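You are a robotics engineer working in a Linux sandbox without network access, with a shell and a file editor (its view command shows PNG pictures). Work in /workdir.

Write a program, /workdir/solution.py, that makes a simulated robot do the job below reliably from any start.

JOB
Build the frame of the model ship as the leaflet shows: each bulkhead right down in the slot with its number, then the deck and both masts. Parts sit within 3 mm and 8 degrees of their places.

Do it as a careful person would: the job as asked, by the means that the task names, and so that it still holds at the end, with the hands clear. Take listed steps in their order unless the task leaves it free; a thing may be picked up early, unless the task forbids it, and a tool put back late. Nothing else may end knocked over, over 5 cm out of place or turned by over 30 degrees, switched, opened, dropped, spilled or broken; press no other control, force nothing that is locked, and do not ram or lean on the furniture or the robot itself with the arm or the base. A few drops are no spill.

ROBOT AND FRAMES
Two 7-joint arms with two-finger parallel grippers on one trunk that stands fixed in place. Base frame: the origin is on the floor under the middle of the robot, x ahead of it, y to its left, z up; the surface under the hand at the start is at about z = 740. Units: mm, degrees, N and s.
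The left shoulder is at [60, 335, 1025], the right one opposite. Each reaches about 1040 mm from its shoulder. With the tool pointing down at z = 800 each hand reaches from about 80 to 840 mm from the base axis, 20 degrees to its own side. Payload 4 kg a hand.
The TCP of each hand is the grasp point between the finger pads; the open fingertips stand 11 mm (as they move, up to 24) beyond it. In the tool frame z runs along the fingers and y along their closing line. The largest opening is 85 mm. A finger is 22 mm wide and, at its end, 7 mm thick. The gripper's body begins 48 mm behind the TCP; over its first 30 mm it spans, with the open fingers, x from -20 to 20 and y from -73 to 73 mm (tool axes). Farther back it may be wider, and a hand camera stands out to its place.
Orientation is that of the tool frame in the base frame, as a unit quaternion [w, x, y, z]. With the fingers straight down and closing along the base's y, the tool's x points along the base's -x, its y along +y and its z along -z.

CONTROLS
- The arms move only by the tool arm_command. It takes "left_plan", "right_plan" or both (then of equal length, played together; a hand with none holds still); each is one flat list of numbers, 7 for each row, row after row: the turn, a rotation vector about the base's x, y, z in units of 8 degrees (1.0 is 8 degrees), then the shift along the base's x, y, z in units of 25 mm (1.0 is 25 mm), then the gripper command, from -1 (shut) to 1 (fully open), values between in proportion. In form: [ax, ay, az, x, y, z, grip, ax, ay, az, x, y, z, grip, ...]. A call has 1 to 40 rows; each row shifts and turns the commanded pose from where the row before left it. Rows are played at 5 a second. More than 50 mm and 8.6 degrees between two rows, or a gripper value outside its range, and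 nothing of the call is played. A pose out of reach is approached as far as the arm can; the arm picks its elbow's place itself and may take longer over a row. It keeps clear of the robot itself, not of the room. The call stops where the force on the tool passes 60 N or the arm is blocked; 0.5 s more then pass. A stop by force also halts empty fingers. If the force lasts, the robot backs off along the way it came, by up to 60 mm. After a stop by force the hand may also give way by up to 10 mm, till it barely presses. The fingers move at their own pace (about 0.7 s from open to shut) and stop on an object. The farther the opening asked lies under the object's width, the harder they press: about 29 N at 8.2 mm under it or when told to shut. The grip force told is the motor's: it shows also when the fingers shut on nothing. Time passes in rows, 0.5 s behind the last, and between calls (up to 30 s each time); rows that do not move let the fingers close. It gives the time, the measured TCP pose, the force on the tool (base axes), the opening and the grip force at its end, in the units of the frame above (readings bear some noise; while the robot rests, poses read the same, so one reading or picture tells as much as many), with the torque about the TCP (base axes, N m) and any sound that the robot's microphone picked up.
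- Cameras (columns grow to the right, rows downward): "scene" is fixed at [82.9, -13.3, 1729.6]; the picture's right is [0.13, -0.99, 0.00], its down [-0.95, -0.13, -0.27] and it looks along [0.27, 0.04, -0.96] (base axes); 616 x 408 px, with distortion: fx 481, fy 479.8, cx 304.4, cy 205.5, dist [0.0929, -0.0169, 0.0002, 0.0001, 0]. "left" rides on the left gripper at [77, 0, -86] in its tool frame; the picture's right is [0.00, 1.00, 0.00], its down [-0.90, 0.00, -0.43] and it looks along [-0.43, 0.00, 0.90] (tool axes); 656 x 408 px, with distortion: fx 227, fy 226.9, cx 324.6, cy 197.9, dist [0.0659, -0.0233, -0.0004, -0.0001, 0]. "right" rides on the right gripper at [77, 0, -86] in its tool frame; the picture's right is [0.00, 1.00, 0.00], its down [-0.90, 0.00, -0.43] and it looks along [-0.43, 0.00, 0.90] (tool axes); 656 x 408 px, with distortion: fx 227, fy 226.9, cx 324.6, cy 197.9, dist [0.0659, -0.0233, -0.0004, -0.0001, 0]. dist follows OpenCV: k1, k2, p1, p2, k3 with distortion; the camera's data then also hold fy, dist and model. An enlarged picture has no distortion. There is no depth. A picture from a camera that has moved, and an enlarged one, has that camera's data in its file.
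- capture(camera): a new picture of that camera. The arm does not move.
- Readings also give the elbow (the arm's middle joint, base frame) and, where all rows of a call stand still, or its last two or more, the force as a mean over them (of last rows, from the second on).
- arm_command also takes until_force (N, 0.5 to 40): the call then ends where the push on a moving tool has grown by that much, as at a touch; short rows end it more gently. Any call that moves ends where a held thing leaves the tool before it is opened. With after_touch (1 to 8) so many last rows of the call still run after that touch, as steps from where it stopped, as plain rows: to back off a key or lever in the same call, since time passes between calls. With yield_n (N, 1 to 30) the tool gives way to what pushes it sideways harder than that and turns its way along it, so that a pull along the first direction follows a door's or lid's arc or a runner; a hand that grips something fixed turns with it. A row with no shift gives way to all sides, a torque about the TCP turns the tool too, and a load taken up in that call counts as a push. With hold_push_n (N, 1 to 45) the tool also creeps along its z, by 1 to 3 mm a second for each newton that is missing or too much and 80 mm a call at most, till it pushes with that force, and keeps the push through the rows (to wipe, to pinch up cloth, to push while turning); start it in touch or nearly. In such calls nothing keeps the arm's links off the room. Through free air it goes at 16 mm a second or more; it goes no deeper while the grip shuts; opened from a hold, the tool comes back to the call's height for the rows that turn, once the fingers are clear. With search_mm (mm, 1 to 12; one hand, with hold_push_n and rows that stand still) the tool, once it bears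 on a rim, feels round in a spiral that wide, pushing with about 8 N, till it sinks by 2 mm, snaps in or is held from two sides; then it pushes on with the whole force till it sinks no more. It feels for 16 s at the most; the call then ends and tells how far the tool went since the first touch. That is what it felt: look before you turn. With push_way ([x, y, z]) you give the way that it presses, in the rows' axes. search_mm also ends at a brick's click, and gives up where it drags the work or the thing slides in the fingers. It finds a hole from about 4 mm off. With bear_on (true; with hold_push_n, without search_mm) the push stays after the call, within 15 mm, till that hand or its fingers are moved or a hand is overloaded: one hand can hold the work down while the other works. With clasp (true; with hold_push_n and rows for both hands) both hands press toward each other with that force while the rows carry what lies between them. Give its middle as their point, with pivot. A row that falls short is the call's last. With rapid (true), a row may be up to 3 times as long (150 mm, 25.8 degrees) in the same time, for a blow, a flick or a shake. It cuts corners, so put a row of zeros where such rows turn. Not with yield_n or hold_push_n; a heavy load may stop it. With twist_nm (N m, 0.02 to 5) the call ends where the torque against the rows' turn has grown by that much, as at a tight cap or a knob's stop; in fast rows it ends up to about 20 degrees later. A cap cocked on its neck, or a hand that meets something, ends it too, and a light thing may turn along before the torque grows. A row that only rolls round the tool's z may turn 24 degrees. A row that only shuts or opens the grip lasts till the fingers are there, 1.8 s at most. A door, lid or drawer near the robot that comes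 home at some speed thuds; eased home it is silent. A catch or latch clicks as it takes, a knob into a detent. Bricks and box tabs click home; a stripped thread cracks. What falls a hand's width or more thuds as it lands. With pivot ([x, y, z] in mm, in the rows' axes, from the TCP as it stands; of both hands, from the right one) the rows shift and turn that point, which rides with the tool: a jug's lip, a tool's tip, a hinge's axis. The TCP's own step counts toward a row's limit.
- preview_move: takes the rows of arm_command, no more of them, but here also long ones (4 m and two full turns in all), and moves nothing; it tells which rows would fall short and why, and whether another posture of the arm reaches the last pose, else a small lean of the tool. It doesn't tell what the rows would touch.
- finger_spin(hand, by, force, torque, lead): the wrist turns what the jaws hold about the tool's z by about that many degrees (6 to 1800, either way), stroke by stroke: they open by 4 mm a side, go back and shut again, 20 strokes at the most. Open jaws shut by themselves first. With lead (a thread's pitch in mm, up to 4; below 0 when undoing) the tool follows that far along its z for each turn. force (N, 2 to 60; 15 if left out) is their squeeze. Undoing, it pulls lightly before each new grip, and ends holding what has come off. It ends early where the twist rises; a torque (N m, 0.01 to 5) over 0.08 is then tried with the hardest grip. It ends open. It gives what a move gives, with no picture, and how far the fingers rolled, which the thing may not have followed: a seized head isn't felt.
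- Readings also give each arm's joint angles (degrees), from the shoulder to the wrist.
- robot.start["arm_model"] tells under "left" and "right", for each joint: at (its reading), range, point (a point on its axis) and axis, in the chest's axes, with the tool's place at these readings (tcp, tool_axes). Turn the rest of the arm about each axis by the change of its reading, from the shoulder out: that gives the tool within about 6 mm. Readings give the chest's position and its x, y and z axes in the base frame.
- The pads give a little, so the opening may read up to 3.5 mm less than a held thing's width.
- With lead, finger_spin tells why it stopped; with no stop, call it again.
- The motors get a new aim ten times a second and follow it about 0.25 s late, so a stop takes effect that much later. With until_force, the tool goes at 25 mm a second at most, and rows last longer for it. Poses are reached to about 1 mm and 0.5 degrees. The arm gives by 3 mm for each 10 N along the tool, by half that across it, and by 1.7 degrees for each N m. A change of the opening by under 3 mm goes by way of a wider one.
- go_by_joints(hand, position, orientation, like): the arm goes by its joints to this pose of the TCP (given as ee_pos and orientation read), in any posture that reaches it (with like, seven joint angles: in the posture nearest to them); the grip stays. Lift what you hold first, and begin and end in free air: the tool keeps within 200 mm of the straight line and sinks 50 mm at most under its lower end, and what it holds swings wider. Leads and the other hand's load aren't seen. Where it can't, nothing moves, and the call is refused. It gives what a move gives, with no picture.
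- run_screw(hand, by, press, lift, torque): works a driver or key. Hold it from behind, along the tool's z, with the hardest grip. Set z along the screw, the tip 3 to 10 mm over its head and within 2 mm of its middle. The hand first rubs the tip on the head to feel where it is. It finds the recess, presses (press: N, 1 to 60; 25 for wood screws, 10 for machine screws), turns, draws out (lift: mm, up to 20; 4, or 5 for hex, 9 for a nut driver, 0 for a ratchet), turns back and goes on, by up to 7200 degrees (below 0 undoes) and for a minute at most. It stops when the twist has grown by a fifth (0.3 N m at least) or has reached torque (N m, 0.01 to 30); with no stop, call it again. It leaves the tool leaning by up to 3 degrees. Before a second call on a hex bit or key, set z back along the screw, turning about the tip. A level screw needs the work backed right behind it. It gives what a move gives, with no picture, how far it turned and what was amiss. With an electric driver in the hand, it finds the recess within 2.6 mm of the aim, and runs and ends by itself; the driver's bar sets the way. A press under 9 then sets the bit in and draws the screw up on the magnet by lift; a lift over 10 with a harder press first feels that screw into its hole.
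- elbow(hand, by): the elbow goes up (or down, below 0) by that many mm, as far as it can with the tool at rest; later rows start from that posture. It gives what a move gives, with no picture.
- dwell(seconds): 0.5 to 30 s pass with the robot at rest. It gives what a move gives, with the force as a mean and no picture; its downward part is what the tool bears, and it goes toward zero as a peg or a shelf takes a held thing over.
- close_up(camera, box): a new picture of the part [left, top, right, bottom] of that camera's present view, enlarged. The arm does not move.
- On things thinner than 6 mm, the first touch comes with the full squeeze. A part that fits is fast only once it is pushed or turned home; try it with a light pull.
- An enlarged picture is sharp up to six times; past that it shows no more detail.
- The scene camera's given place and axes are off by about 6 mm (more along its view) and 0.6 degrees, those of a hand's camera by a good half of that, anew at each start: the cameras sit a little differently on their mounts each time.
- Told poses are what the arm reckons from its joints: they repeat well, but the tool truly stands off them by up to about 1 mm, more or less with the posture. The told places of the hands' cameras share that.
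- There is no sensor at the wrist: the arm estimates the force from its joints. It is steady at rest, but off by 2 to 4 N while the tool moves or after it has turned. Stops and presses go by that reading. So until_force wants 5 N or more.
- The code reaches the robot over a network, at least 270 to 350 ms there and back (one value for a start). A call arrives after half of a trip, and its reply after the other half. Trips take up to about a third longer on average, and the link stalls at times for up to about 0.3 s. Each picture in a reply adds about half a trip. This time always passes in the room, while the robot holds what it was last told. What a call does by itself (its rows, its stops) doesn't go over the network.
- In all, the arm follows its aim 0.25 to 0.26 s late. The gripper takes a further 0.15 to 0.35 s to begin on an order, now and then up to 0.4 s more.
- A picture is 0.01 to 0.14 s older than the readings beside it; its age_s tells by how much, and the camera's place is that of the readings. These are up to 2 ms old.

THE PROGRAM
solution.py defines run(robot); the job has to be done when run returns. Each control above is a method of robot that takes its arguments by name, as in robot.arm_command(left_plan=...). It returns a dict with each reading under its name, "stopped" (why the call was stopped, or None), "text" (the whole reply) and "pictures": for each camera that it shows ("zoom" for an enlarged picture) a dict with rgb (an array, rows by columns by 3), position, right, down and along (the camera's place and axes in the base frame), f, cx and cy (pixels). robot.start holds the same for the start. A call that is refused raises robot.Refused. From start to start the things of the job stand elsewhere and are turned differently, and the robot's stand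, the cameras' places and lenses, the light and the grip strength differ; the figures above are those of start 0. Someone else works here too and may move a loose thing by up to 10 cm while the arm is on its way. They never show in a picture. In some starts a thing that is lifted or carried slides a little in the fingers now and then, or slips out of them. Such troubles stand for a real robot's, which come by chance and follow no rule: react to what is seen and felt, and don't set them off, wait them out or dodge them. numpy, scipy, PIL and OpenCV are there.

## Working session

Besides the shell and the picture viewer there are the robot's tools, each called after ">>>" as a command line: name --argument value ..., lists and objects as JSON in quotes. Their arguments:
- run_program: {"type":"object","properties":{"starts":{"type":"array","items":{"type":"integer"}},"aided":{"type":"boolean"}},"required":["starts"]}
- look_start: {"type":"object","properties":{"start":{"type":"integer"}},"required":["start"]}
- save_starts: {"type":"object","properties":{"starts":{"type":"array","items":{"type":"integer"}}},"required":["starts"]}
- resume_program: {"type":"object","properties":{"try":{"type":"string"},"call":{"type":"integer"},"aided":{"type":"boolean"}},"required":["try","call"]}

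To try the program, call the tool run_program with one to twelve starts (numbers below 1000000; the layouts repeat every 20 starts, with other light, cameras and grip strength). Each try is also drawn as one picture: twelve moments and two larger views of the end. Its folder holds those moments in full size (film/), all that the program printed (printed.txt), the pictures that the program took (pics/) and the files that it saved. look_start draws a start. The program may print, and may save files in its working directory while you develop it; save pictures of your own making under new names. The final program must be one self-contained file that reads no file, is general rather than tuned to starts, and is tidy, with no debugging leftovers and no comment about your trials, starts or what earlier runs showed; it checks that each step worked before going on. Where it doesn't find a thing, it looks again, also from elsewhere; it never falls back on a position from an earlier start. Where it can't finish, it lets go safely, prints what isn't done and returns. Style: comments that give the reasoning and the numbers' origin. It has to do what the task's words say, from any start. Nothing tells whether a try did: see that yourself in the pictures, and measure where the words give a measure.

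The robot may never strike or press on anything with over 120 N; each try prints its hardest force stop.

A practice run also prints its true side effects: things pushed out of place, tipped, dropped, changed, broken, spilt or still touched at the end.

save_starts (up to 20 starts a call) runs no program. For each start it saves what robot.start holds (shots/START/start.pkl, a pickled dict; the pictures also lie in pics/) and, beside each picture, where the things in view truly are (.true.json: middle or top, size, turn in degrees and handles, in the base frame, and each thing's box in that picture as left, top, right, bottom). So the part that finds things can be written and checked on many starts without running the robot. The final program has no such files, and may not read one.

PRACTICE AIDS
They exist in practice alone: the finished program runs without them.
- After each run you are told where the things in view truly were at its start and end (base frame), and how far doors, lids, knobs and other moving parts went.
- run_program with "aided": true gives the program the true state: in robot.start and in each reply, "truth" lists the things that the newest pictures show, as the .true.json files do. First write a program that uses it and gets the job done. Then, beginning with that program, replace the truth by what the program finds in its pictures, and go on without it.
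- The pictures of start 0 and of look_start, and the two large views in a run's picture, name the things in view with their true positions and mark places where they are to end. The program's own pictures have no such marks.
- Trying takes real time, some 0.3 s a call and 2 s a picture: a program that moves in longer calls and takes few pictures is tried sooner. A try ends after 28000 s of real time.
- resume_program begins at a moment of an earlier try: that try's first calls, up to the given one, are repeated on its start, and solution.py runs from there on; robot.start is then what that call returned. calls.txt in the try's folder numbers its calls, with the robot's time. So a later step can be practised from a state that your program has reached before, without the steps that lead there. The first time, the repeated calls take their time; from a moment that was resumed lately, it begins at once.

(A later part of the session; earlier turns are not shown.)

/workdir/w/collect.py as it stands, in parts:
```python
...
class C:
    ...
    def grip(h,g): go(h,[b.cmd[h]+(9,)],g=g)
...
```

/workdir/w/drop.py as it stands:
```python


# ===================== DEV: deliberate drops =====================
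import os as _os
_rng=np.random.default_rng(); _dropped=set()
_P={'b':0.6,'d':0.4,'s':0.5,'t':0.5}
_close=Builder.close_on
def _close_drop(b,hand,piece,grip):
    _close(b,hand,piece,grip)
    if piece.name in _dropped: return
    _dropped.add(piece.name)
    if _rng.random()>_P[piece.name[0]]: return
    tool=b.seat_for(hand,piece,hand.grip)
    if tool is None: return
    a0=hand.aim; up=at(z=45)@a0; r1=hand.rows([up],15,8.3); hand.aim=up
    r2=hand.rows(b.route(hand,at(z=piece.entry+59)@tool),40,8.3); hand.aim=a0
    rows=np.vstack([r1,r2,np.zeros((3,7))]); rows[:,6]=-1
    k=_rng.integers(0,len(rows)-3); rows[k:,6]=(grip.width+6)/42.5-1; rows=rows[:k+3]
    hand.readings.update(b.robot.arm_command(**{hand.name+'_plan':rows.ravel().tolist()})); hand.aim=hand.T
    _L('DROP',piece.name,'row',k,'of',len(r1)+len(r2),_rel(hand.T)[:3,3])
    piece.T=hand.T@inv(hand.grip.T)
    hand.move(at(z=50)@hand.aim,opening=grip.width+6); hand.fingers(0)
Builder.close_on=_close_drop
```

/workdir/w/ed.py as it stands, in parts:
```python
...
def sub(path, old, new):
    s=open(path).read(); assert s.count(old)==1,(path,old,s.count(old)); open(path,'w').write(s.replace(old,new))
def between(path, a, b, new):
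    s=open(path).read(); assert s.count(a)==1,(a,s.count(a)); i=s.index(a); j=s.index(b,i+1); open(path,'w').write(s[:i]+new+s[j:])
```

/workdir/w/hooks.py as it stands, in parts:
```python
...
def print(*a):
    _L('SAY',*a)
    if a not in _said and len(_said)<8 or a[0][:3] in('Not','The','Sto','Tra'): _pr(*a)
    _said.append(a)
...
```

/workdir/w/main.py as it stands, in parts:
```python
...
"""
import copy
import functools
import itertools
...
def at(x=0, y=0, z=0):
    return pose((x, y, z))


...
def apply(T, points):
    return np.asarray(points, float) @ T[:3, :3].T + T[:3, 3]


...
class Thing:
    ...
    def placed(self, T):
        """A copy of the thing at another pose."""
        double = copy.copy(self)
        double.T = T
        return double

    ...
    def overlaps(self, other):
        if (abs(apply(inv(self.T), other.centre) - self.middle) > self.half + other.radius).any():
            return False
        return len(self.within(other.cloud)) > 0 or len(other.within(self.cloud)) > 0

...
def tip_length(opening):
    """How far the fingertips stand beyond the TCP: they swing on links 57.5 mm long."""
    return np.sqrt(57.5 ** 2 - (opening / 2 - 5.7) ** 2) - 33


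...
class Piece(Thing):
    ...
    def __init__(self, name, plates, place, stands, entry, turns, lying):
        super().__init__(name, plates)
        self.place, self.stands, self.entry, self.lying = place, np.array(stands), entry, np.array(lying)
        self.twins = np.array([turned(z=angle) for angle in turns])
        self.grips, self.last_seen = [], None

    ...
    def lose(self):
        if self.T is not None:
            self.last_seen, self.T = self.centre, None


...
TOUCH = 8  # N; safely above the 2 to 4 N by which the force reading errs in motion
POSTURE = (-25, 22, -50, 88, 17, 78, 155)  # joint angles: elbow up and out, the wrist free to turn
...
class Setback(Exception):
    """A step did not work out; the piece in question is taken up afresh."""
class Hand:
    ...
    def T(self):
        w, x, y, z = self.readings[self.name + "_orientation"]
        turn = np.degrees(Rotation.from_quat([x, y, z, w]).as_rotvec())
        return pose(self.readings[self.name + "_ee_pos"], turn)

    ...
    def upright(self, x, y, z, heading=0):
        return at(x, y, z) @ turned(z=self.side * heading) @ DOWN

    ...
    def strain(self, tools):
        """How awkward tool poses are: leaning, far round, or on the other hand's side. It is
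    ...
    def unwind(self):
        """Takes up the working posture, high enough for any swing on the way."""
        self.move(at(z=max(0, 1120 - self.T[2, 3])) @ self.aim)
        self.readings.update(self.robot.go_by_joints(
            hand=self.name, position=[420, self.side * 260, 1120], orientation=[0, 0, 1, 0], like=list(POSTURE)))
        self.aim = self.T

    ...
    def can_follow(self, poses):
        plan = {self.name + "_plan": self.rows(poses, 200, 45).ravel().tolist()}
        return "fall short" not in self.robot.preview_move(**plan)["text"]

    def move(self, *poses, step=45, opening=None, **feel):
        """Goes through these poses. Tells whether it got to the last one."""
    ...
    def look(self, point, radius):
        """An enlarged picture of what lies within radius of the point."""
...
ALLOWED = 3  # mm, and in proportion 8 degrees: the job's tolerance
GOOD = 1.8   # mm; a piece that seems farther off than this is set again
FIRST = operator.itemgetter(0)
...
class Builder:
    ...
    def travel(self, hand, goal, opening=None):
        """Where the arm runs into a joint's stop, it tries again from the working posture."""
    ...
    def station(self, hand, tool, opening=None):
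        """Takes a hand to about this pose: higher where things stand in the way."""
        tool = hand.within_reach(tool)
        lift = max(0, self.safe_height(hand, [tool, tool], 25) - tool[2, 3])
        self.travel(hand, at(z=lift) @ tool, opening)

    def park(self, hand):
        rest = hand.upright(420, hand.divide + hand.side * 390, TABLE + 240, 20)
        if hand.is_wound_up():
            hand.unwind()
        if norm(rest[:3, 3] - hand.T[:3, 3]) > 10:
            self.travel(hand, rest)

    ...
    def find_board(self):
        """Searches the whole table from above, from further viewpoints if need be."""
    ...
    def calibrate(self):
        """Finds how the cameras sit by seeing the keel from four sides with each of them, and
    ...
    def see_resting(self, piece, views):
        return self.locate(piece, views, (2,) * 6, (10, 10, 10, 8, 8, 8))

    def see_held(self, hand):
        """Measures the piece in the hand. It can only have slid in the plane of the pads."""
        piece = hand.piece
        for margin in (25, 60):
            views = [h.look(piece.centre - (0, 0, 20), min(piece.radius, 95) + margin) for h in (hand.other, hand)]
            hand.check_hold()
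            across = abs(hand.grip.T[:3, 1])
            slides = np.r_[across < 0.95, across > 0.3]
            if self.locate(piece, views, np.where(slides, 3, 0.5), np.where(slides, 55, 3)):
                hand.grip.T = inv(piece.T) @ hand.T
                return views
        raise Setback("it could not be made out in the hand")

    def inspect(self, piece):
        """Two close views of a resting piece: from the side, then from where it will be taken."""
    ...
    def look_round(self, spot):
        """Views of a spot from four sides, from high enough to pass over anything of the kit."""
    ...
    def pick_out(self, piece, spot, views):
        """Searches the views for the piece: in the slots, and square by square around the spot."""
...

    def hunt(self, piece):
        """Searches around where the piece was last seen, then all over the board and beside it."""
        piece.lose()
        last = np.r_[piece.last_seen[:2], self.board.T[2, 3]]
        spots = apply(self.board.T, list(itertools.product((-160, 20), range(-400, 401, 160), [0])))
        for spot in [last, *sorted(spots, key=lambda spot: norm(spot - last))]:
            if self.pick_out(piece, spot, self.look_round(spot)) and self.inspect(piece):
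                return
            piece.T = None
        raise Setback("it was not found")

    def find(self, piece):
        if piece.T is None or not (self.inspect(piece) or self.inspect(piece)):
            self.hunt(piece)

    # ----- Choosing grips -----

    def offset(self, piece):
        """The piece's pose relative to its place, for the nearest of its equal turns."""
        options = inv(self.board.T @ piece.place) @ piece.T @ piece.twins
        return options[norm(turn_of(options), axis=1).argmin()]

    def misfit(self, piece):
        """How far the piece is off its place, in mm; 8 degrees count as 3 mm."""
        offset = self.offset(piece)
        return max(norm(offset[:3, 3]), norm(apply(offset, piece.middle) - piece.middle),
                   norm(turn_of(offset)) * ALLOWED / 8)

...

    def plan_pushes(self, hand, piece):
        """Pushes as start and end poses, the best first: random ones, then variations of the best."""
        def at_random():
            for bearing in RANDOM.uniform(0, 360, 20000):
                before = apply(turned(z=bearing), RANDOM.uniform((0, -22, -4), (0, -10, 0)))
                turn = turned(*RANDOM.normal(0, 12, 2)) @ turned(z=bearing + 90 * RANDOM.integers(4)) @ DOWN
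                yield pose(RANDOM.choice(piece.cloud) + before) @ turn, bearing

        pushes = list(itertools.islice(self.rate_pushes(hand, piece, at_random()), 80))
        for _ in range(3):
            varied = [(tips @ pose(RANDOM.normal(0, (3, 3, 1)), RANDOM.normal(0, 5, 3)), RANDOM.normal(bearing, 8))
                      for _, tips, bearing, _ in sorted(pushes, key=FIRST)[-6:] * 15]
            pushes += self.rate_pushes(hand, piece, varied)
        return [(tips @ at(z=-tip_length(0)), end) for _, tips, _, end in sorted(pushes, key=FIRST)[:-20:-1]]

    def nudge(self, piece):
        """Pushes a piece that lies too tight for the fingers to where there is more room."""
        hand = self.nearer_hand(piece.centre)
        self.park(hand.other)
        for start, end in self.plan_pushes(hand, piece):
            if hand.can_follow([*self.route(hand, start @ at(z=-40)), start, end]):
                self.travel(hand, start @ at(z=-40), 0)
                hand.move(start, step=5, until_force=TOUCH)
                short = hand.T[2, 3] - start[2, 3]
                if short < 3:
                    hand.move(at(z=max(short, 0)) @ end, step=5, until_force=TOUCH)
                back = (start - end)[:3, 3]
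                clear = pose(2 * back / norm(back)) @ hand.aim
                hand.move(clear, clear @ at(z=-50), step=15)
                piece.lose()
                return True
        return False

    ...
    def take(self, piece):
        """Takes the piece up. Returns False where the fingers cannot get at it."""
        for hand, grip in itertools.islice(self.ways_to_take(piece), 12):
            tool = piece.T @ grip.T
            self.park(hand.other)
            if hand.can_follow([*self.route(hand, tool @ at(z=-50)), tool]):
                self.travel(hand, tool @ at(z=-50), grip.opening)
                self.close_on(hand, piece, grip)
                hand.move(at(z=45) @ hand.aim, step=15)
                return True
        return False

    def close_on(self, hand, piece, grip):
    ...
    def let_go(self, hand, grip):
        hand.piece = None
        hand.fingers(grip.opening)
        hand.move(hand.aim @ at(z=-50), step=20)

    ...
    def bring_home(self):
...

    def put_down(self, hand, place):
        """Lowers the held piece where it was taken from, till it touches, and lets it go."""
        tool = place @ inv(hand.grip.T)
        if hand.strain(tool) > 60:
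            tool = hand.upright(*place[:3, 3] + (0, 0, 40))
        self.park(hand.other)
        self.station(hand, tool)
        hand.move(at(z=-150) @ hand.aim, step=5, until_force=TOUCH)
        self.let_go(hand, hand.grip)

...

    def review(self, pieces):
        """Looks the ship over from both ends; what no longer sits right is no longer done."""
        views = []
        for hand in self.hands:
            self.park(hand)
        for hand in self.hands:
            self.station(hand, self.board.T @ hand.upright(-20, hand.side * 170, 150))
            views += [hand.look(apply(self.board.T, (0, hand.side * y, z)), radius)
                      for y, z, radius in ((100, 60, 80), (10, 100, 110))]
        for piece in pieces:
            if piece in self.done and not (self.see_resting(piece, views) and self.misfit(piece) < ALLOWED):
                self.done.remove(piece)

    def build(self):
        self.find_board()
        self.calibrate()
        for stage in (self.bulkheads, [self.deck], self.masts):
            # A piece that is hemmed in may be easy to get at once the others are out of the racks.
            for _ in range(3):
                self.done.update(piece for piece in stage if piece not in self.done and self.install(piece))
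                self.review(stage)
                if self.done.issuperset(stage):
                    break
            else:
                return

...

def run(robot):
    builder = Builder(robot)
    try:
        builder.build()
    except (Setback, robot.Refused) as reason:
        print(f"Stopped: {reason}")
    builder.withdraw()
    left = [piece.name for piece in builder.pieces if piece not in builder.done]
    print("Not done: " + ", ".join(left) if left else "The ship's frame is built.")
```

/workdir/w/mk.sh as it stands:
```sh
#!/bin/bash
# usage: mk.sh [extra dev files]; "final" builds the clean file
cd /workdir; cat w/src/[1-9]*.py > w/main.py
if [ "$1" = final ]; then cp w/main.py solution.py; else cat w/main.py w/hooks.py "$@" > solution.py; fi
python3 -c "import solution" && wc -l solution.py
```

View /workdir/runs/013_start103/film.png

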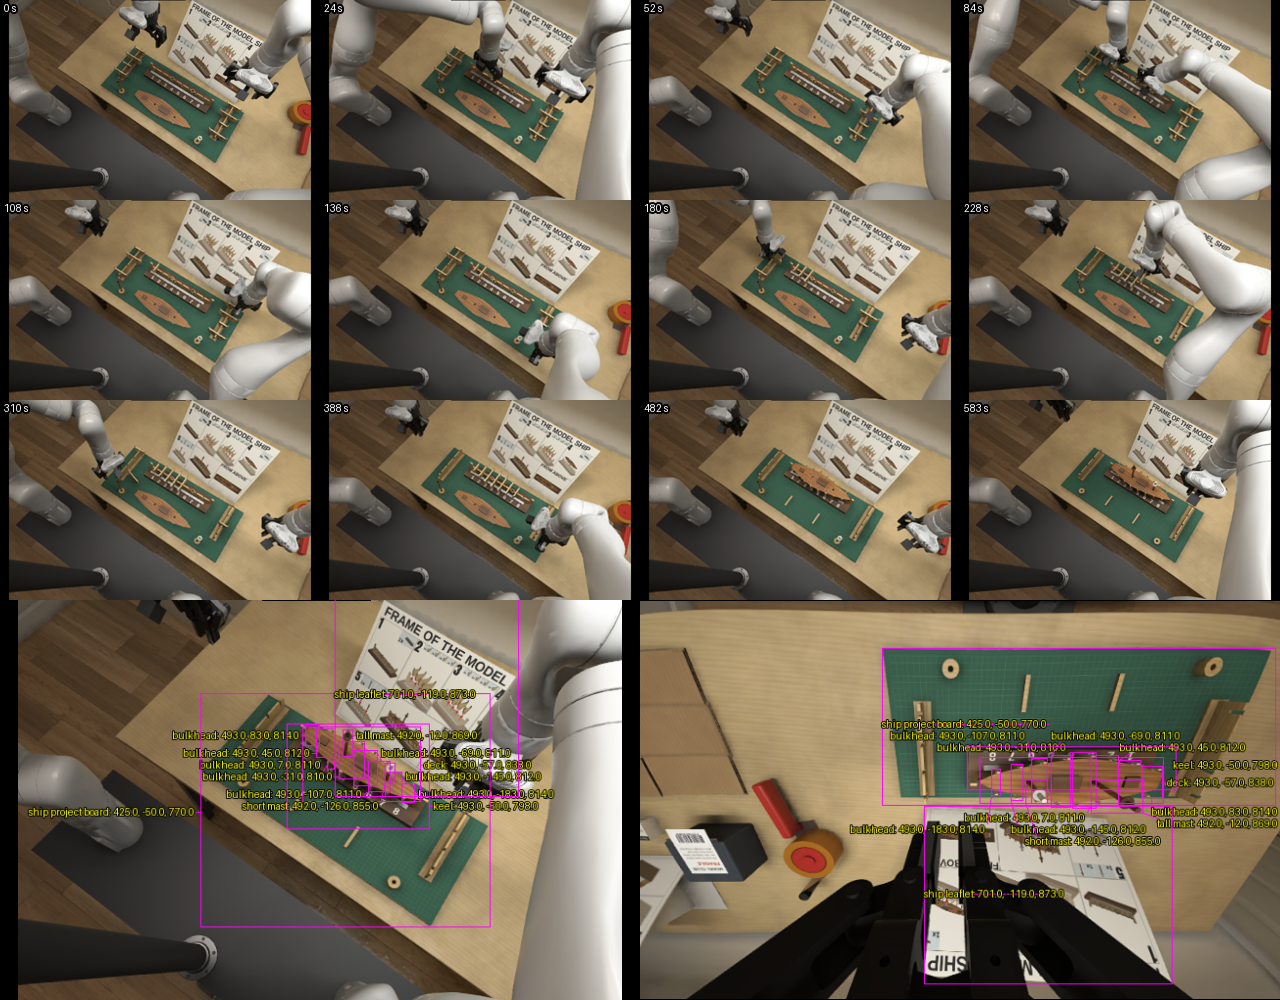

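```bash
cd /workdir/w; cat ed.py; python3 - <<'E'
from ed import *
# hunt / find
between(J,'''    def hunt(self, piece):''','''    # ----- Choosing grips -----''','''    def hunt(self, piece):
        """Searches around where the piece was last seen, then all over the board and beside it."""
        piece.lose()
        last = np.r_[piece.last_seen[:2], self.board.T[2, 3]]
        spots = apply(self.board.T, list(itertools.product((-190, -60, 70), range(-400, 401, 200), [0])))
        for spot in [last, *sorted(spots, key=lambda spot: norm(spot - last))]:
            if self.pick_out(piece, spot, self.look_round(spot)) and self.inspect(piece):
                return True
            piece.T = None
        return False

    def find(self, piece):
        if piece.T is not None and (self.inspect(piece) or self.inspect(piece)):
            return True
        return self.hunt(piece)

''')
sub(J,'''        for margin in (25, 60):
''','''        for margin, play in ((25, 3), (60, 25)):
''')
sub(J,'''np.where(slides, 55, 3)):''','''np.where(slides, 55, np.repeat((3, play), 3))):''')
sub(J,'''        """Measures the piece in the hand. It can only have slid in the plane of the pads."""''','''        """Measures the piece in the hand. It slides in the plane of the pads; a second, wider look
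        also allows for its having tilted between them."""''')
sub(J,'''    def plan_pushes(self, hand, piece):
        """Pushes as start and end poses, the best first: random ones, then variations of the best."""''','''    def plan_pushes(self, hand, piece):
        """Pushes as mark, start and end, the best first: random ones, then variations of the best."""''')
sub(J,'''        return [(tips @ at(z=-tip_length(0)), end) for _, tips, _, end in sorted(pushes, key=FIRST)[:-20:-1]]

    def nudge(self, piece):
        """Pushes a piece that lies too tight for the fingers to where there is more room."""''','''        best = sorted(pushes, key=FIRST)[:-20:-1]
        return [(mark, tips @ at(z=-tip_length(0)), end) for mark, tips, _, end in best]

    def nudge(self, piece, least_mark):
        """Pushes a piece that lies too tight for the fingers to where there is more room."""''')
sub(J,'''        for start, end in self.plan_pushes(hand, piece):
            if hand.can_follow(''','''        for mark, start, end in self.plan_pushes(hand, piece):
            if mark > least_mark and hand.can_follow(''')
sub(J,'''                self.travel(hand, tool @ at(z=-50), grip.opening)
                self.close_on(hand, piece, grip)
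''','''                self.travel(hand, tool @ at(z=-50), grip.opening)
                piece.taken_from = piece.T
                self.close_on(hand, piece, grip)
''')
sub(K,'''self.grips, self.last_seen = [], None''','''self.grips, self.last_seen, self.taken_from = [], None, None''')
between(J,'''    def put_down(self, hand, place):''','''    def review(self, pieces):''','''    def put_down(self, hand):
        """Lowers the held piece where it was taken from, till it touches, and lets it go."""
        tool = hand.piece.taken_from @ hand.grip.T
        if hand.strain(tool) > 60:
            tool = hand.upright(*tool[:3, 3] + (0, 0, 40))
        self.park(hand.other)
        self.station(hand, tool)
        hand.move(at(z=-200) @ hand.aim, step=5, until_force=TOUCH)
        self.let_go(hand, hand.grip)

    def is_blocked(self, piece):
        """Whether another piece has come to lie in the way into this one's place."""
        strays = [other for other in self.resting if other in self.pieces and other not in {piece, *self.done}]
        return any(piece.placed(at(z=z) @ self.board.T @ piece.place).overlaps(other)
                   for other in strays for z in range(0, 60, 10))

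    def install(self, piece, least_mark):
        """Finds, takes and sets in the piece until it is seen to sit right. Returns what kept it
        from that, or None."""
        good = GOOD
        for _ in range(7):
            try:
                if self.holder:
                    self.put_down(self.holder)
                if not self.find(piece):
                    return "it was not found"
                if self.misfit(piece) < good:
                    return None
                if self.misfit(piece) < ALLOWED:
                    good = ALLOWED  # one more try at doing it better is enough
                if self.is_blocked(piece):
                    return "another piece lies in its way"
                if self.take(piece):
                    self.bring_home()
                    views = [hand.look(piece.centre, min(piece.radius + 15, 120)) for hand in self.hands]
                    if self.see_resting(piece, views) and self.misfit(piece) < good:
                        return None
                elif self.misfit(piece) < ALLOWED:
                    return None
                elif not self.nudge(piece, least_mark):
                    return "there is no room for the fingers around it"
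            except Setback as reason:
                print(f"{piece.name}: {reason}")
        return "too many setbacks"

''')
between(J,'''    def build(self):''','''def run(robot):''','''    def complete(self, stage):
        """Installs these pieces in up to three rounds. One that is hemmed in may be easy to get at
        once the others are out of the racks, so at first it is only pushed if that frees it."""
        for least_mark in (4, -np.inf, -np.inf):
            for piece in stage:
                hindrance = None if piece in self.done else self.install(piece, least_mark)
                if hindrance:
                    print(f"{piece.name}: {hindrance}")
                else:
                    self.done.add(piece)
            self.review(stage)
            if self.done.issuperset(stage):
                return
        raise Setback("the next step has to wait for what is missing")

    def build(self):
        self.find_board()
        self.calibrate()
        for stage in (self.bulkheads, [self.deck], self.masts):
            self.complete(stage)

    def withdraw(self):
        """Sets down what is still held, right where it is, and raises both hands."""
        for hand in self.hands:
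            if hand.piece:
                hand.piece = None
                hand.move(at(z=-400) @ hand.aim, step=10, until_force=TOUCH)
                self.let_go(hand, hand.grip)
        for hand in self.hands:
            hand.unwind()


''')
sub(H,'''        self.readings.update(self.robot.go_by_joints(
            hand=self.name, position=[420, self.side * 260, 1120], orientation=[0, 0, 1, 0], like=list(POSTURE)))
        self.aim = self.T''','''        # Where the robot knows no way there, the arm works on in the posture that it has.
        with contextlib.suppress(self.robot.Refused):
            self.readings.update(self.robot.go_by_joints(
                hand=self.name, position=[420, self.side * 260, 1120], orientation=[0, 0, 1, 0],
                like=list(POSTURE)))
        self.aim = self.T''')
sub(G,'import copy\n','import contextlib\nimport copy\n')
E
grep -n "review" -B2 -A3 runs 2>/dev/null; cd ..; grep -E "LOC" runs/013_start10[26]/log.txt | tail -60 | cut -c1-190 | sed 's/runs.013_start//;s/.log.txt//' | tail -42
```

```text
G='/workdir/w/src/1_geom.py'; K='/workdir/w/src/2_kit.py'; S='/workdir/w/src/3_see.py'; H='/workdir/w/src/4_hand.py'; J='/workdir/w/src/5_job.py'
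def sub(path, old, new):
    s=open(path).read(); assert s.count(old)==1,(path,old,s.count(old)); open(path,'w').write(s.replace(old,new))
def between(path, a, b, new):
    s=open(path).read(); assert s.count(a)==1,(a,s.count(a)); i=s.index(a); j=s.index(b,i+1); open(path,'w').write(s[:i]+new+s[j:])
106:242.7 LOC bulkhead 5 [63, 64] OK agr [0.82, 0.86] brd 0.89 off [ 0.  -0.1 -0.2 -0.2 -0.   0. ] misfit 0.3 B [441.8   0.4 751.3   0.1] 
106:252.8 LOC bulkhead 6 [65, 66] OK agr [0.86, 0.86] brd 0.96 off [-110.2  324.9  -17.5   -0.    -0.    90. ] misfit 343.5 B [442.2   0.  750.9   0. ] 
106:268.1 LOC bulkhead 6 [67, 68] OK agr [0.86, 0.72] brd 0.85 off [-0.4  0.6 95.  -0.4  0.   0.2] misfit 95.0 B [441.7  -0.4 751.    0. ] 
106:271.2 LOC bulkhead 6 [69, 70] OK agr [0.8, 0.75] brd 0.85 off [-0.9  0.2 45.9 -0.4  0.2  0.3] misfit 45.9 B [441.7  -0.4 751.2   0. ] 
106:276.2 LOC bulkhead 6 [71, 72] OK agr [0.79, 0.8] brd 0.9 off [-0.3 -0.1 -0.1  0.1 -0.1 -0.2] misfit 0.3 B [441.8  -0.1 751.3   0.1] 
106:280.3 LOC bulkhead 6 [73, 74] OK agr [0.83, 0.86] brd 0.9 off [-0.2 -0.2 -0.1 -0.   0.  -0.4] misfit 0.3 B [441.7  -0.3 751.4   0.1] 
106:289.4 LOC bulkhead 7 [75, 76] OK agr [0.82, 0.84] brd 0.95 off [ 46.  362.9 -17.7   0.1  -0.2  90. ] misfit 366.3 B [442.2   0.1 751.2   0. ] 
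106:304.6 LOC bulkhead 7 [77, 78] OK agr [0.84, 0.71] brd 0.85 off [ 0.9  0.5 92.9 -0.  -0.2  0.4] misfit 92.9 B [441.8  -0.3 751.2   0. ] 
106:307.8 LOC bulkhead 7 [79, 80] OK agr [0.75, 0.78] brd 0.87 off [-0.4  0.2 43.3 -0.5  0.2 -0.2] misfit 43.3 B [441.7  -0.2 751.2   0.1] 
106:312.5 LOC bulkhead 7 [81, 82] OK agr [0.79, 0.78] brd 0.89 off [-0.3  0.  -0.  -0.1 -0.2 -0.2] misfit 0.3 B [442.   -0.2 751.3   0.1] 
106:316.7 LOC bulkhead 7 [83, 84] OK agr [0.82, 0.86] brd 0.9 off [-0.1 -0.1 -0.   0.  -0.  -0.5] misfit 0.2 B [441.7  -0.1 751.3   0.1] 
106:326.3 LOC bulkhead 8 [85, 86] OK agr [0.84, 0.83] brd 0.95 off [ -58.1 -135.   -17.6   -0.1    0.   -90. ] misfit 148.0 B [441.9  -0.3 751.    0. ] 
106:342.0 LOC bulkhead 8 [87, 88] OK agr [0.86, 0.74] brd 0.89 off [ 0.3  0.2 90.7  0.1  0.7  0. ] misfit 90.7 B [441.7  -0.4 751.    0. ] 
106:344.9 LOC bulkhead 8 [89, 90] OK agr [0.83, 0.68] brd 0.9 off [ 0.  -0.5 40.6  0.1  0.1  0. ] misfit 40.6 B [441.7  -0.2 751.    0.1] 
106:349.4 LOC bulkhead 8 [91, 92] OK agr [0.74, 0.68] brd 0.91 off [-0.2  0.   0.   0.   0.  -0.1] misfit 0.2 B [441.9  -0.1 751.    0.1] 
106:353.5 LOC bulkhead 8 [93, 94] OK agr [0.84, 0.79] brd 0.91 off [-0.2 -0.2  0.   0.1 -0.1 -0.3] misfit 0.2 B [441.8  -0.1 751.    0. ] 
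106:366.9 LOC bulkhead 1 [95, 96, 97, 98] OK agr [0.81, 0.74, 0.0, 0.0] brd 0.85 off [-0.2  0.1  0.1 -0.5  0.1  0. ] misfit 0.2 B [441.5  -0.1 751.    0. ] 
106:366.9 LOC bulkhead 2 [95, 96, 97, 98] OK agr [0.82, 0.77, 0.0, 0.74] brd 0.85 off [ 0.  -0.1 -0.2 -0.1 -0.1  0. ] misfit 0.3 B [441.5  -0.1 751.    0. ] 
106:366.9 LOC bulkhead 3 [95, 96, 97, 98] OK agr [0.82, 0.74, 0.0, 0.81] brd 0.85 off [-0.   0.1 -0.2 -0.   0.   0. ] misfit 0.2 B [441.5  -0.1 751.    0. ] 
106:366.9 LOC bulkhead 4 [95, 96, 97, 98] OK agr [0.87, 0.81, 0.6, 0.74] brd 0.85 off [ 0.1  0.2 -0.2  0.1 -0.  -0.1] misfit 0.3 B [441.5  -0.1 751.    0. ] 
106:366.9 LOC bulkhead 5 [95, 96, 97, 98] OK agr [0.59, 0.78, 0.8, 0.74] brd 0.85 off [ 0.1 -0.  -0.2 -0.1  0.   0.1] misfit 0.2 B [441.5  -0.1 751.    0.1] 
106:366.9 LOC bulkhead 6 [95, 96, 97, 98] OK agr [0.0, 0.79, 0.79, 0.74] brd 0.85 off [ 0.  -0.1 -0.1 -0.  -0.  -0.5] misfit 0.2 B [441.5  -0.1 751.    0.1] 
106:366.9 LOC bulkhead 7 [95, 96, 97, 98] OK agr [0.0, 0.63, 0.76, 0.68] brd 0.85 off [ 0.1 -0.1 -0.2  0.1 -0.2 -0.6] misfit 0.2 B [441.5  -0.1 751.    0. ] 
106:366.9 LOC bulkhead 8 [95, 96, 97, 98] OK agr [0.0, 0.0, 0.73, 0.66] brd 0.85 off [-0.4 -0.3  0.4  0.3  0.  -0.4] misfit 0.7 B [441.5  -0.1 751.    0. ] 
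106:379.8 LOC deck [99, 100] OK agr [0.92, 0.94] brd 0.82 off [-140.     4.8  -69.6   -0.1   -0.2   -0. ] misfit 156.5 B [442.    0.4 750.7   0. ] 
106:394.4 LOC deck [101, 102] OK agr [0.81, 0.9] brd 0.73 off [-0.5  1.6 74.5 -0.   0.  -0. ] misfit 74.5 B [441.6  -0.2 750.7   0. ] 
106:398.3 LOC deck [103, 104] OK agr [0.82, 0.87] brd 0.74 off [-0.3  0.1 24.4 -0.1  0.  -0.1] misfit 24.4 B [441.5  -0.1 750.7   0.1] 
106:402.5 LOC deck [105, 106] OK agr [0.8, 0.83] brd 0.75 off [-0.   0.7 -0.3 -0.  -0.1 -0.1] misfit 0.7 B [441.6  -0.2 750.8   0.1] 
106:406.8 LOC deck [107, 108] OK agr [0.77, 0.86] brd 0.78 off [ 0.4 -0.3 -0.1 -0.   0.  -0. ] misfit 0.5 B [441.4  -0.1 750.9   0.1] 
106:419.6 LOC deck [109, 110, 111, 112] OK agr [0.81, 0.8, 0.81, 0.69] brd 0.85 off [ 0.6 -0.5 -0.2 -0.1  0.  -0.1] misfit 0.8 B [441.5  -0.1 750.9   0. ] 
106:428.5 LOC short mast [113, 114] OK agr [0.77, 0.78] brd 0.93 off [-177.6 -139.1  -50.1   -0.1   -0.2    0. ] misfit 231.1 B [441.7  -0.6 751.1   0. ] 
106:443.6 LOC short mast [115, 116] OK agr [0.87, 0.8] brd 0.83 off [ 0.3  0.4 90.  -0.   0.1 -0. ] misfit 90.0 B [441.5  -0.1 751.    0. ] 
106:446.9 LOC short mast [117, 118] OK agr [0.84, 0.74] brd 0.85 off [-0.3  0.5 39.2  0.2  0.2  0. ] misfit 39.2 B [441.4   0.  751.    0.1] 
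106:451.4 LOC short mast [119, 120] OK agr [0.83, 0.69] brd 0.87 off [-0.1  0.4  0.1 -0.4  0.1 -0. ] misfit 0.8 B [441.5   0.  750.9   0.1] 
106:455.7 LOC short mast [121, 122] OK agr [0.86, 0.8] brd 0.86 off [-0.   0.1  0.1 -0.1  0.1 -0. ] misfit 0.3 B [441.4  -0.2 750.8   0.1] 
106:463.2 LOC tall mast [123, 124] OK agr [0.79, 0.77] brd 0.93 off [-177.5  177.4  -51.2    0.3    0.     0. ] misfit 256.2 B [441.    0.9 751.2  -0. ] 
106:478.3 LOC tall mast [125, 126] OK agr [0.89, 0.79] brd 0.82 off [ 0.   0.1 91.4 -0.2 -0.   0. ] misfit 91.4 B [441.3   0.3 751.1  -0. ] 
106:481.4 LOC tall mast [127, 128] OK agr [0.89, 0.7] brd 0.85 off [-0.4 -0.1 39.8 -0.1 -0.1  0. ] misfit 39.8 B [441.4   0.1 751.   -0. ] 
106:485.6 LOC tall mast [129, 130] OK agr [0.81, 0.69] brd 0.85 off [ 0.4 -0.6  0.1  0.4  0.3  0. ] misfit 1.3 B [441.4   0.4 751.   -0. ] 
106:491.1 LOC tall mast [131, 132] OK agr [0.8, 0.84] brd 0.88 off [ 0.3 -0.   0.3  0.2 -0.1 -0. ] misfit 0.4 B [441.4   0.3 750.9   0. ] 
106:502.7 LOC short mast [133, 134, 135, 136] OK agr [0.0, 0.25, 0.81, 0.76] brd 0.85 off [ 0.2  0.4  0.2  0.2 -0.1 -0. ] misfit 0.4 B [441.5  -0.  750.9   0. ] 
106:502.7 LOC tall mast [133, 134, 135, 136] OK agr [0.74, 0.85, 0.0, 0.76] brd 0.85 off [ 0.3 -0.2  0.1 -0.1 -0.   0. ] misfit 0.4 B [441.6  -0.1 750.9   0. ] 
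```

```bash
cd /workdir; sed -i "s/^_P=.*/_P={'b':0.25,'d':0.9,'s':0.8,'t':0.8}/" w/drop.py; w/mk.sh w/drop.py
```

```text
1539 solution.py
```

>>> run_program --starts '[0,1,2,3,7,8]' --aided true

```text
start 0: the program ran to its end; ended at 3337 s after 856 calls; force stops 0; side effects: none; picture: runs/014_start0/film.png
truly, at the start (base frame, mm): bulkhead middle [385.0, 268.0, 796.0], turned 0.0 degrees; bulkhead middle [489.0, -268.0, 794.0], turned 0.0 degrees; bulkhead middle [333.0, -268.0, 793.0], turned 0.0 degrees; bulkhead middle [437.0, 268.0, 792.0], turned 0.0 degrees; bulkhead middle [437.0, -268.0, 793.0], turned 0.0 degrees; bulkhead middle [333.0, 268.0, 793.0], turned 0.0 degrees; bulkhead middle [489.0, 268.0, 794.0], turned 0.0 degrees; bulkhead middle [385.0, -268.0, 796.0], turned 0.0 degrees; deck middle [303.0, -1.0, 768.0], turned -90.0 degrees; tall mast middle [265.0, 215.0, 819.0], turned -90.0 degrees; short mast middle [265.0, -215.0, 805.0], turned -90.0 degrees; keel middle [443.0, 0.0, 798.0], turned -90.0 degrees; ship leaflet middle [657.0, 39.0, 873.0], turned -94.0 degrees; ship project board middle [375.0, 0.0, 770.0], turned -90.0 degrees
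truly, at the end (base frame, mm): bulkhead middle [442.0, 133.0, 814.0], turned -90.0 degrees; bulkhead middle [442.0, 95.0, 812.0], turned 90.0 degrees; bulkhead middle [442.0, 57.0, 811.0], turned 90.0 degrees; bulkhead middle [442.0, 19.0, 810.0], turned -90.0 degrees; bulkhead middle [442.0, -19.0, 811.0], turned 90.0 degrees; bulkhead middle [442.0, -57.0, 811.0], turned -90.0 degrees; bulkhead middle [442.0, -95.0, 812.0], turned -93.0 degrees; bulkhead middle [442.0, -133.0, 814.0], turned 90.0 degrees; deck middle [443.0, -7.0, 838.0], turned -90.0 degrees; tall mast middle [442.0, 38.0, 869.0], turned -97.0 degrees; short mast middle [265.0, -215.0, 805.0], turned -91.0 degrees; ship leaflet middle [657.0, 39.0, 873.0], turned -94.0 degrees; keel middle [442.0, 0.0, 798.0], turned -90.0 degrees
truly, parts that move: brown carton left top flap turns from 90 (shut) to 0 (open) degrees: 0 at the start, 0 to 0 on the way, 0 at the end; brown carton left wall turns from 90 (shut) to 0 (open) degrees: 2 at the start, 2 to 2 on the way, 2 at the end; brown carton left bottom flap turns from 90 (shut) to 0 (open) degrees: 0 at the start, 0 to 0 on the way, 0 at the end; brown carton front bottom flap turns from 90 (shut) to 0 (open) degrees: 0 at the start, 0 to 0 on the way, 0 at the end
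bulkhead 5: it slipped out of the fingers
bulkhead 6: it slipped out of the fingers
bulkhead 8: it slipped out of the fingers
deck: it slipped out of the fingers
short mast: it slipped out of the fingers
short mast: it was not found
tall mast: it slipped out of the fingers
Stopped: the next step has to wait for what is missing
Not done: short mast

start 1: the program ran to its end; ended at 1890 s after 616 calls; force stops 0; side effects: none; picture: runs/014_start1/film.png
truly, at the start (base frame, mm): bulkhead middle [435.0, 268.0, 796.0], turned 0.0 degrees; bulkhead middle [539.0, -268.0, 794.0], turned 0.0 degrees; bulkhead middle [383.0, -268.0, 793.0], turned 0.0 degrees; bulkhead middle [487.0, 268.0, 792.0], turned 0.0 degrees; bulkhead middle [487.0, -268.0, 793.0], turned 0.0 degrees; bulkhead middle [383.0, 268.0, 793.0], turned 0.0 degrees; bulkhead middle [539.0, 268.0, 794.0], turned 0.0 degrees; bulkhead middle [435.0, -268.0, 796.0], turned 0.0 degrees; deck middle [353.0, -1.0, 768.0], turned -90.0 degrees; tall mast middle [315.0, 215.0, 819.0], turned -90.0 degrees; short mast middle [315.0, -215.0, 805.0], turned -90.0 degrees; keel middle [493.0, 0.0, 798.0], turned -90.0 degrees; ship project board middle [425.0, 0.0, 770.0], turned -90.0 degrees; ship leaflet middle [711.0, -77.0, 873.0], turned -89.0 degrees; red tape gun middle [669.0, -556.0, 769.0], turned 10.0 degrees
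truly, at the end (base frame, mm): bulkhead middle [491.0, 133.0, 814.0], turned -90.0 degrees; bulkhead middle [491.0, 96.0, 812.0], turned 90.0 degrees; bulkhead middle [491.0, 58.0, 811.0], turned 90.0 degrees; bulkhead middle [492.0, 19.0, 810.0], turned -90.0 degrees; bulkhead middle [492.0, -19.0, 811.0], turned 90.0 degrees; bulkhead middle [492.0, -57.0, 811.0], turned -90.0 degrees; bulkhead middle [492.0, -94.0, 812.0], turned -90.0 degrees; bulkhead middle [492.0, -132.0, 814.0], turned 90.0 degrees; deck middle [491.0, -6.0, 838.0], turned -90.0 degrees; tall mast middle [491.0, 38.0, 869.0], turned -88.0 degrees; short mast middle [492.0, -76.0, 855.0], turned -76.0 degrees; keel middle [492.0, 0.0, 798.0], turned -90.0 degrees; ship leaflet middle [711.0, -77.0, 873.0], turned -89.0 degrees
truly, parts that move: brown carton left wall turns from 90 (shut) to 0 (open) degrees: 2 at the start, 2 to 2 on the way, 2 at the end; brown carton left bottom flap turns from 90 (shut) to 0 (open) degrees: 0 at the start, 0 to 0 on the way, 0 at the end; brown carton left top flap turns from 90 (shut) to 0 (open) degrees: 0 at the start, 0 to 0 on the way, 0 at the end; brown carton front bottom flap turns from 90 (shut) to 0 (open) degrees: 0 at the start, 0 to 0 on the way, 0 at the end
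bulkhead 3: it slipped out of the fingers
bulkhead 7: it slipped out of the fingers
short mast: it slipped out of the fingers
short mast: it was not found
tall mast: it slipped out of the fingers
The ship's frame is built.

start 2: the program ran to its end; ended at 1397 s after 547 calls; force stops 0; side effects: none; picture: runs/014_start2/film.png
truly, at the start (base frame, mm): bulkhead middle [385.0, 268.0, 796.0], turned 0.0 degrees; bulkhead middle [489.0, -268.0, 794.0], turned 0.0 degrees; bulkhead middle [333.0, -268.0, 793.0], turned 0.0 degrees; bulkhead middle [437.0, 268.0, 792.0], turned 0.0 degrees; bulkhead middle [437.0, -268.0, 793.0], turned 0.0 degrees; bulkhead middle [333.0, 268.0, 793.0], turned 0.0 degrees; bulkhead middle [489.0, 268.0, 794.0], turned 0.0 degrees; bulkhead middle [385.0, -268.0, 796.0], turned 0.0 degrees; deck middle [303.0, -1.0, 768.0], turned -90.0 degrees; tall mast middle [265.0, 215.0, 819.0], turned -90.0 degrees; short mast middle [265.0, -215.0, 805.0], turned -90.0 degrees; ship leaflet middle [684.0, 19.0, 873.0], turned -86.0 degrees; keel middle [443.0, 0.0, 798.0], turned -90.0 degrees; ship project board middle [375.0, 0.0, 770.0], turned -90.0 degrees; red tape gun middle [619.0, -556.0, 769.0], turned 10.0 degrees
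truly, at the end (base frame, mm): bulkhead middle [442.0, 133.0, 814.0], turned -90.0 degrees; bulkhead middle [442.0, 95.0, 812.0], turned 90.0 degrees; bulkhead middle [442.0, 57.0, 811.0], turned 90.0 degrees; bulkhead middle [442.0, 19.0, 810.0], turned -90.0 degrees; bulkhead middle [442.0, -19.0, 811.0], turned 90.0 degrees; bulkhead middle [442.0, -57.0, 811.0], turned -90.0 degrees; bulkhead middle [442.0, -95.0, 812.0], turned -90.0 degrees; bulkhead middle [442.0, -133.0, 814.0], turned 90.0 degrees; deck middle [441.0, -7.0, 838.0], turned -90.0 degrees; tall mast middle [263.0, 215.0, 819.0], turned -88.0 degrees; short mast middle [442.0, -76.0, 855.0], turned -91.0 degrees; keel middle [442.0, 0.0, 798.0], turned -90.0 degrees
truly, parts that move: brown carton left wall turns from 90 (shut) to 0 (open) degrees: 2 at the start, 2 to 2 on the way, 2 at the end; brown carton left top flap turns from 90 (shut) to 0 (open) degrees: 0 at the start, 0 to 0 on the way, 0 at the end; brown carton left bottom flap turns from 90 (shut) to 0 (open) degrees: 0 at the start, 0 to 0 on the way, 0 at the end
bulkhead 3: it slipped out of the fingers
deck: it slipped out of the fingers
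short mast: it slipped out of the fingers
tall mast: it slipped out of the fingers
tall mast: the fingers did not get hold of it
Stopped: the next step has to wait for what is missing
Not done: tall mast

start 3: the program ran to its end; ended at 808 s after 423 calls; force stops 0; side effects: none; picture: runs/014_start3/film.png
truly, at the start (base frame, mm): bulkhead middle [435.0, 218.0, 796.0], turned 0.0 degrees; bulkhead middle [539.0, -318.0, 794.0], turned 0.0 degrees; bulkhead middle [383.0, -318.0, 793.0], turned 0.0 degrees; bulkhead middle [487.0, 218.0, 792.0], turned 0.0 degrees; bulkhead middle [487.0, -318.0, 793.0], turned 0.0 degrees; bulkhead middle [383.0, 218.0, 793.0], turned 0.0 degrees; bulkhead middle [539.0, 218.0, 794.0], turned 0.0 degrees; bulkhead middle [435.0, -318.0, 796.0], turned 0.0 degrees; deck middle [353.0, -51.0, 768.0], turned -90.0 degrees; tall mast middle [315.0, 165.0, 819.0], turned -90.0 degrees; short mast middle [315.0, -265.0, 805.0], turned -90.0 degrees; keel middle [493.0, -50.0, 798.0], turned -90.0 degrees; ship leaflet middle [701.0, -119.0, 873.0], turned -95.0 degrees; ship project board middle [425.0, -50.0, 770.0], turned -90.0 degrees
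truly, at the end (base frame, mm): bulkhead middle [493.0, 83.0, 814.0], turned -90.0 degrees; bulkhead middle [493.0, 45.0, 812.0], turned 90.0 degrees; bulkhead middle [493.0, 7.0, 811.0], turned 91.0 degrees; bulkhead middle [493.0, -31.0, 810.0], turned -90.0 degrees; bulkhead middle [493.0, -69.0, 811.0], turned 90.0 degrees; bulkhead middle [493.0, -107.0, 811.0], turned -90.0 degrees; bulkhead middle [493.0, -145.0, 812.0], turned -92.0 degrees; bulkhead middle [493.0, -183.0, 814.0], turned 90.0 degrees; deck middle [493.0, -56.0, 838.0], turned -90.0 degrees; tall mast middle [493.0, -11.0, 869.0], turned -12.0 degrees; short mast middle [493.0, -125.0, 855.0], turned -74.0 degrees; keel middle [493.0, -50.0, 798.0], turned -90.0 degrees; ship leaflet middle [701.0, -119.0, 873.0], turned -95.0 degrees; ship project board middle [425.0, -50.0, 770.0], turned -90.0 degrees
truly, parts that move: brown carton left wall turns from 90 (shut) to 0 (open) degrees: 2 at the start, 2 to 2 on the way, 2 at the end; brown carton left bottom flap turns from 90 (shut) to 0 (open) degrees: 0 at the start, 0 to 0 on the way, 0 at the end; brown carton left top flap turns from 90 (shut) to 0 (open) degrees: 0 at the start, 0 to 0 on the way, 0 at the end
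bulkhead 1: it slipped out of the fingers
bulkhead 8: it slipped out of the fingers
short mast: it slipped out of the fingers
tall mast: it slipped out of the fingers
The ship's frame is built.

start 7: the program ran to its end; ended at 997 s after 389 calls; force stops 0; side effects: none; picture: runs/014_start7/film.png
truly, at the start (base frame, mm): bulkhead middle [385.0, 368.0, 796.0], turned 0.0 degrees; bulkhead middle [489.0, -168.0, 794.0], turned 0.0 degrees; bulkhead middle [333.0, -168.0, 793.0], turned 0.0 degrees; bulkhead middle [437.0, 368.0, 792.0], turned 0.0 degrees; bulkhead middle [437.0, -168.0, 793.0], turned 0.0 degrees; bulkhead middle [333.0, 368.0, 793.0], turned 0.0 degrees; bulkhead middle [489.0, 368.0, 794.0], turned 0.0 degrees; bulkhead middle [385.0, -168.0, 796.0], turned 0.0 degrees; deck middle [303.0, 99.0, 768.0], turned -90.0 degrees; tall mast middle [265.0, 315.0, 819.0], turned -90.0 degrees; short mast middle [265.0, -115.0, 805.0], turned -90.0 degrees; keel middle [443.0, 100.0, 798.0], turned -90.0 degrees; ship project board middle [375.0, 100.0, 770.0], turned -90.0 degrees; ship leaflet middle [650.0, 4.0, 873.0], turned -94.0 degrees
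truly, at the end (base frame, mm): bulkhead middle [441.0, 233.0, 814.0], turned -90.0 degrees; bulkhead middle [442.0, 194.0, 812.0], turned 90.0 degrees; bulkhead middle [442.0, 157.0, 811.0], turned 90.0 degrees; bulkhead middle [442.0, 119.0, 810.0], turned -90.0 degrees; bulkhead middle [442.0, 81.0, 811.0], turned 89.0 degrees; bulkhead middle [442.0, 43.0, 811.0], turned -90.0 degrees; bulkhead middle [443.0, 5.0, 812.0], turned -90.0 degrees; bulkhead middle [443.0, -33.0, 814.0], turned -90.0 degrees; deck middle [360.0, 83.0, 773.0], turned -88.0 degrees; tall mast middle [265.0, 315.0, 819.0], turned -90.0 degrees; short mast middle [265.0, -115.0, 805.0], turned -90.0 degrees; keel middle [442.0, 100.0, 798.0], turned -90.0 degrees; ship project board middle [375.0, 100.0, 770.0], turned -90.0 degrees
truly, parts that move: brown carton left top flap turns from 90 (shut) to 0 (open) degrees: 0 at the start, 0 to 0 on the way, 0 at the end; brown carton left wall turns from 90 (shut) to 0 (open) degrees: 2 at the start, 2 to 2 on the way, 2 at the end
bulkhead 8: it slipped out of the fingers
deck: it slipped out of the fingers
deck: there is no room for the fingers around it
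Stopped: the next step has to wait for what is missing
Not done: deck, short mast, tall mast

start 8: the program ran to its end; ended at 919 s after 420 calls; force stops 0; side effects: none; picture: runs/014_start8/film.png
truly, at the start (base frame, mm): bulkhead middle [485.0, 268.0, 796.0], turned 0.0 degrees; bulkhead middle [589.0, -268.0, 794.0], turned 0.0 degrees; bulkhead middle [433.0, -268.0, 793.0], turned 0.0 degrees; bulkhead middle [537.0, 268.0, 792.0], turned 0.0 degrees; bulkhead middle [537.0, -268.0, 793.0], turned 0.0 degrees; bulkhead middle [433.0, 268.0, 793.0], turned 0.0 degrees; bulkhead middle [589.0, 268.0, 794.0], turned 0.0 degrees; bulkhead middle [485.0, -268.0, 796.0], turned 0.0 degrees; deck middle [403.0, -1.0, 768.0], turned -90.0 degrees; tall mast middle [365.0, 215.0, 819.0], turned -90.0 degrees; short mast middle [365.0, -215.0, 805.0], turned -90.0 degrees; keel middle [543.0, 0.0, 798.0], turned -90.0 degrees; ship project board middle [475.0, 0.0, 770.0], turned -90.0 degrees; ship leaflet middle [762.0, -110.0, 873.0], turned -82.0 degrees
truly, at the end (base frame, mm): bulkhead middle [541.0, 133.0, 814.0], turned -90.0 degrees; bulkhead middle [541.0, 96.0, 812.0], turned 90.0 degrees; bulkhead middle [541.0, 58.0, 811.0], turned 90.0 degrees; bulkhead middle [541.0, 20.0, 810.0], turned -90.0 degrees; bulkhead middle [542.0, -18.0, 811.0], turned 90.0 degrees; bulkhead middle [542.0, -56.0, 811.0], turned -90.0 degrees; bulkhead middle [542.0, -94.0, 812.0], turned -90.0 degrees; bulkhead middle [542.0, -133.0, 814.0], turned 91.0 degrees; deck middle [541.0, -6.0, 838.0], turned -90.0 degrees; tall mast middle [542.0, 39.0, 869.0], turned -90.0 degrees; short mast middle [625.0, 61.0, 752.0], turned 72.0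 degrees
truly, parts that move: brown carton left bottom flap turns from 90 (shut) to 0 (open) degrees: 0 at the start, 0 to 0 on the way, 0 at the end; brown carton left wall turns from 90 (shut) to 0 (open) degrees: 2 at the start, 2 to 2 on the way, 2 at the end; brown carton left top flap turns from 90 (shut) to 0 (open) degrees: 0 at the start, 0 to 0 on the way, 0 at the end
bulkhead 8: it slipped out of the fingers
deck: it slipped out of the fingers
short mast: it slipped out of the fingers
short mast: there is no room for the fingers around it
Stopped: the next step has to wait for what is missing
Not done: short mast
```

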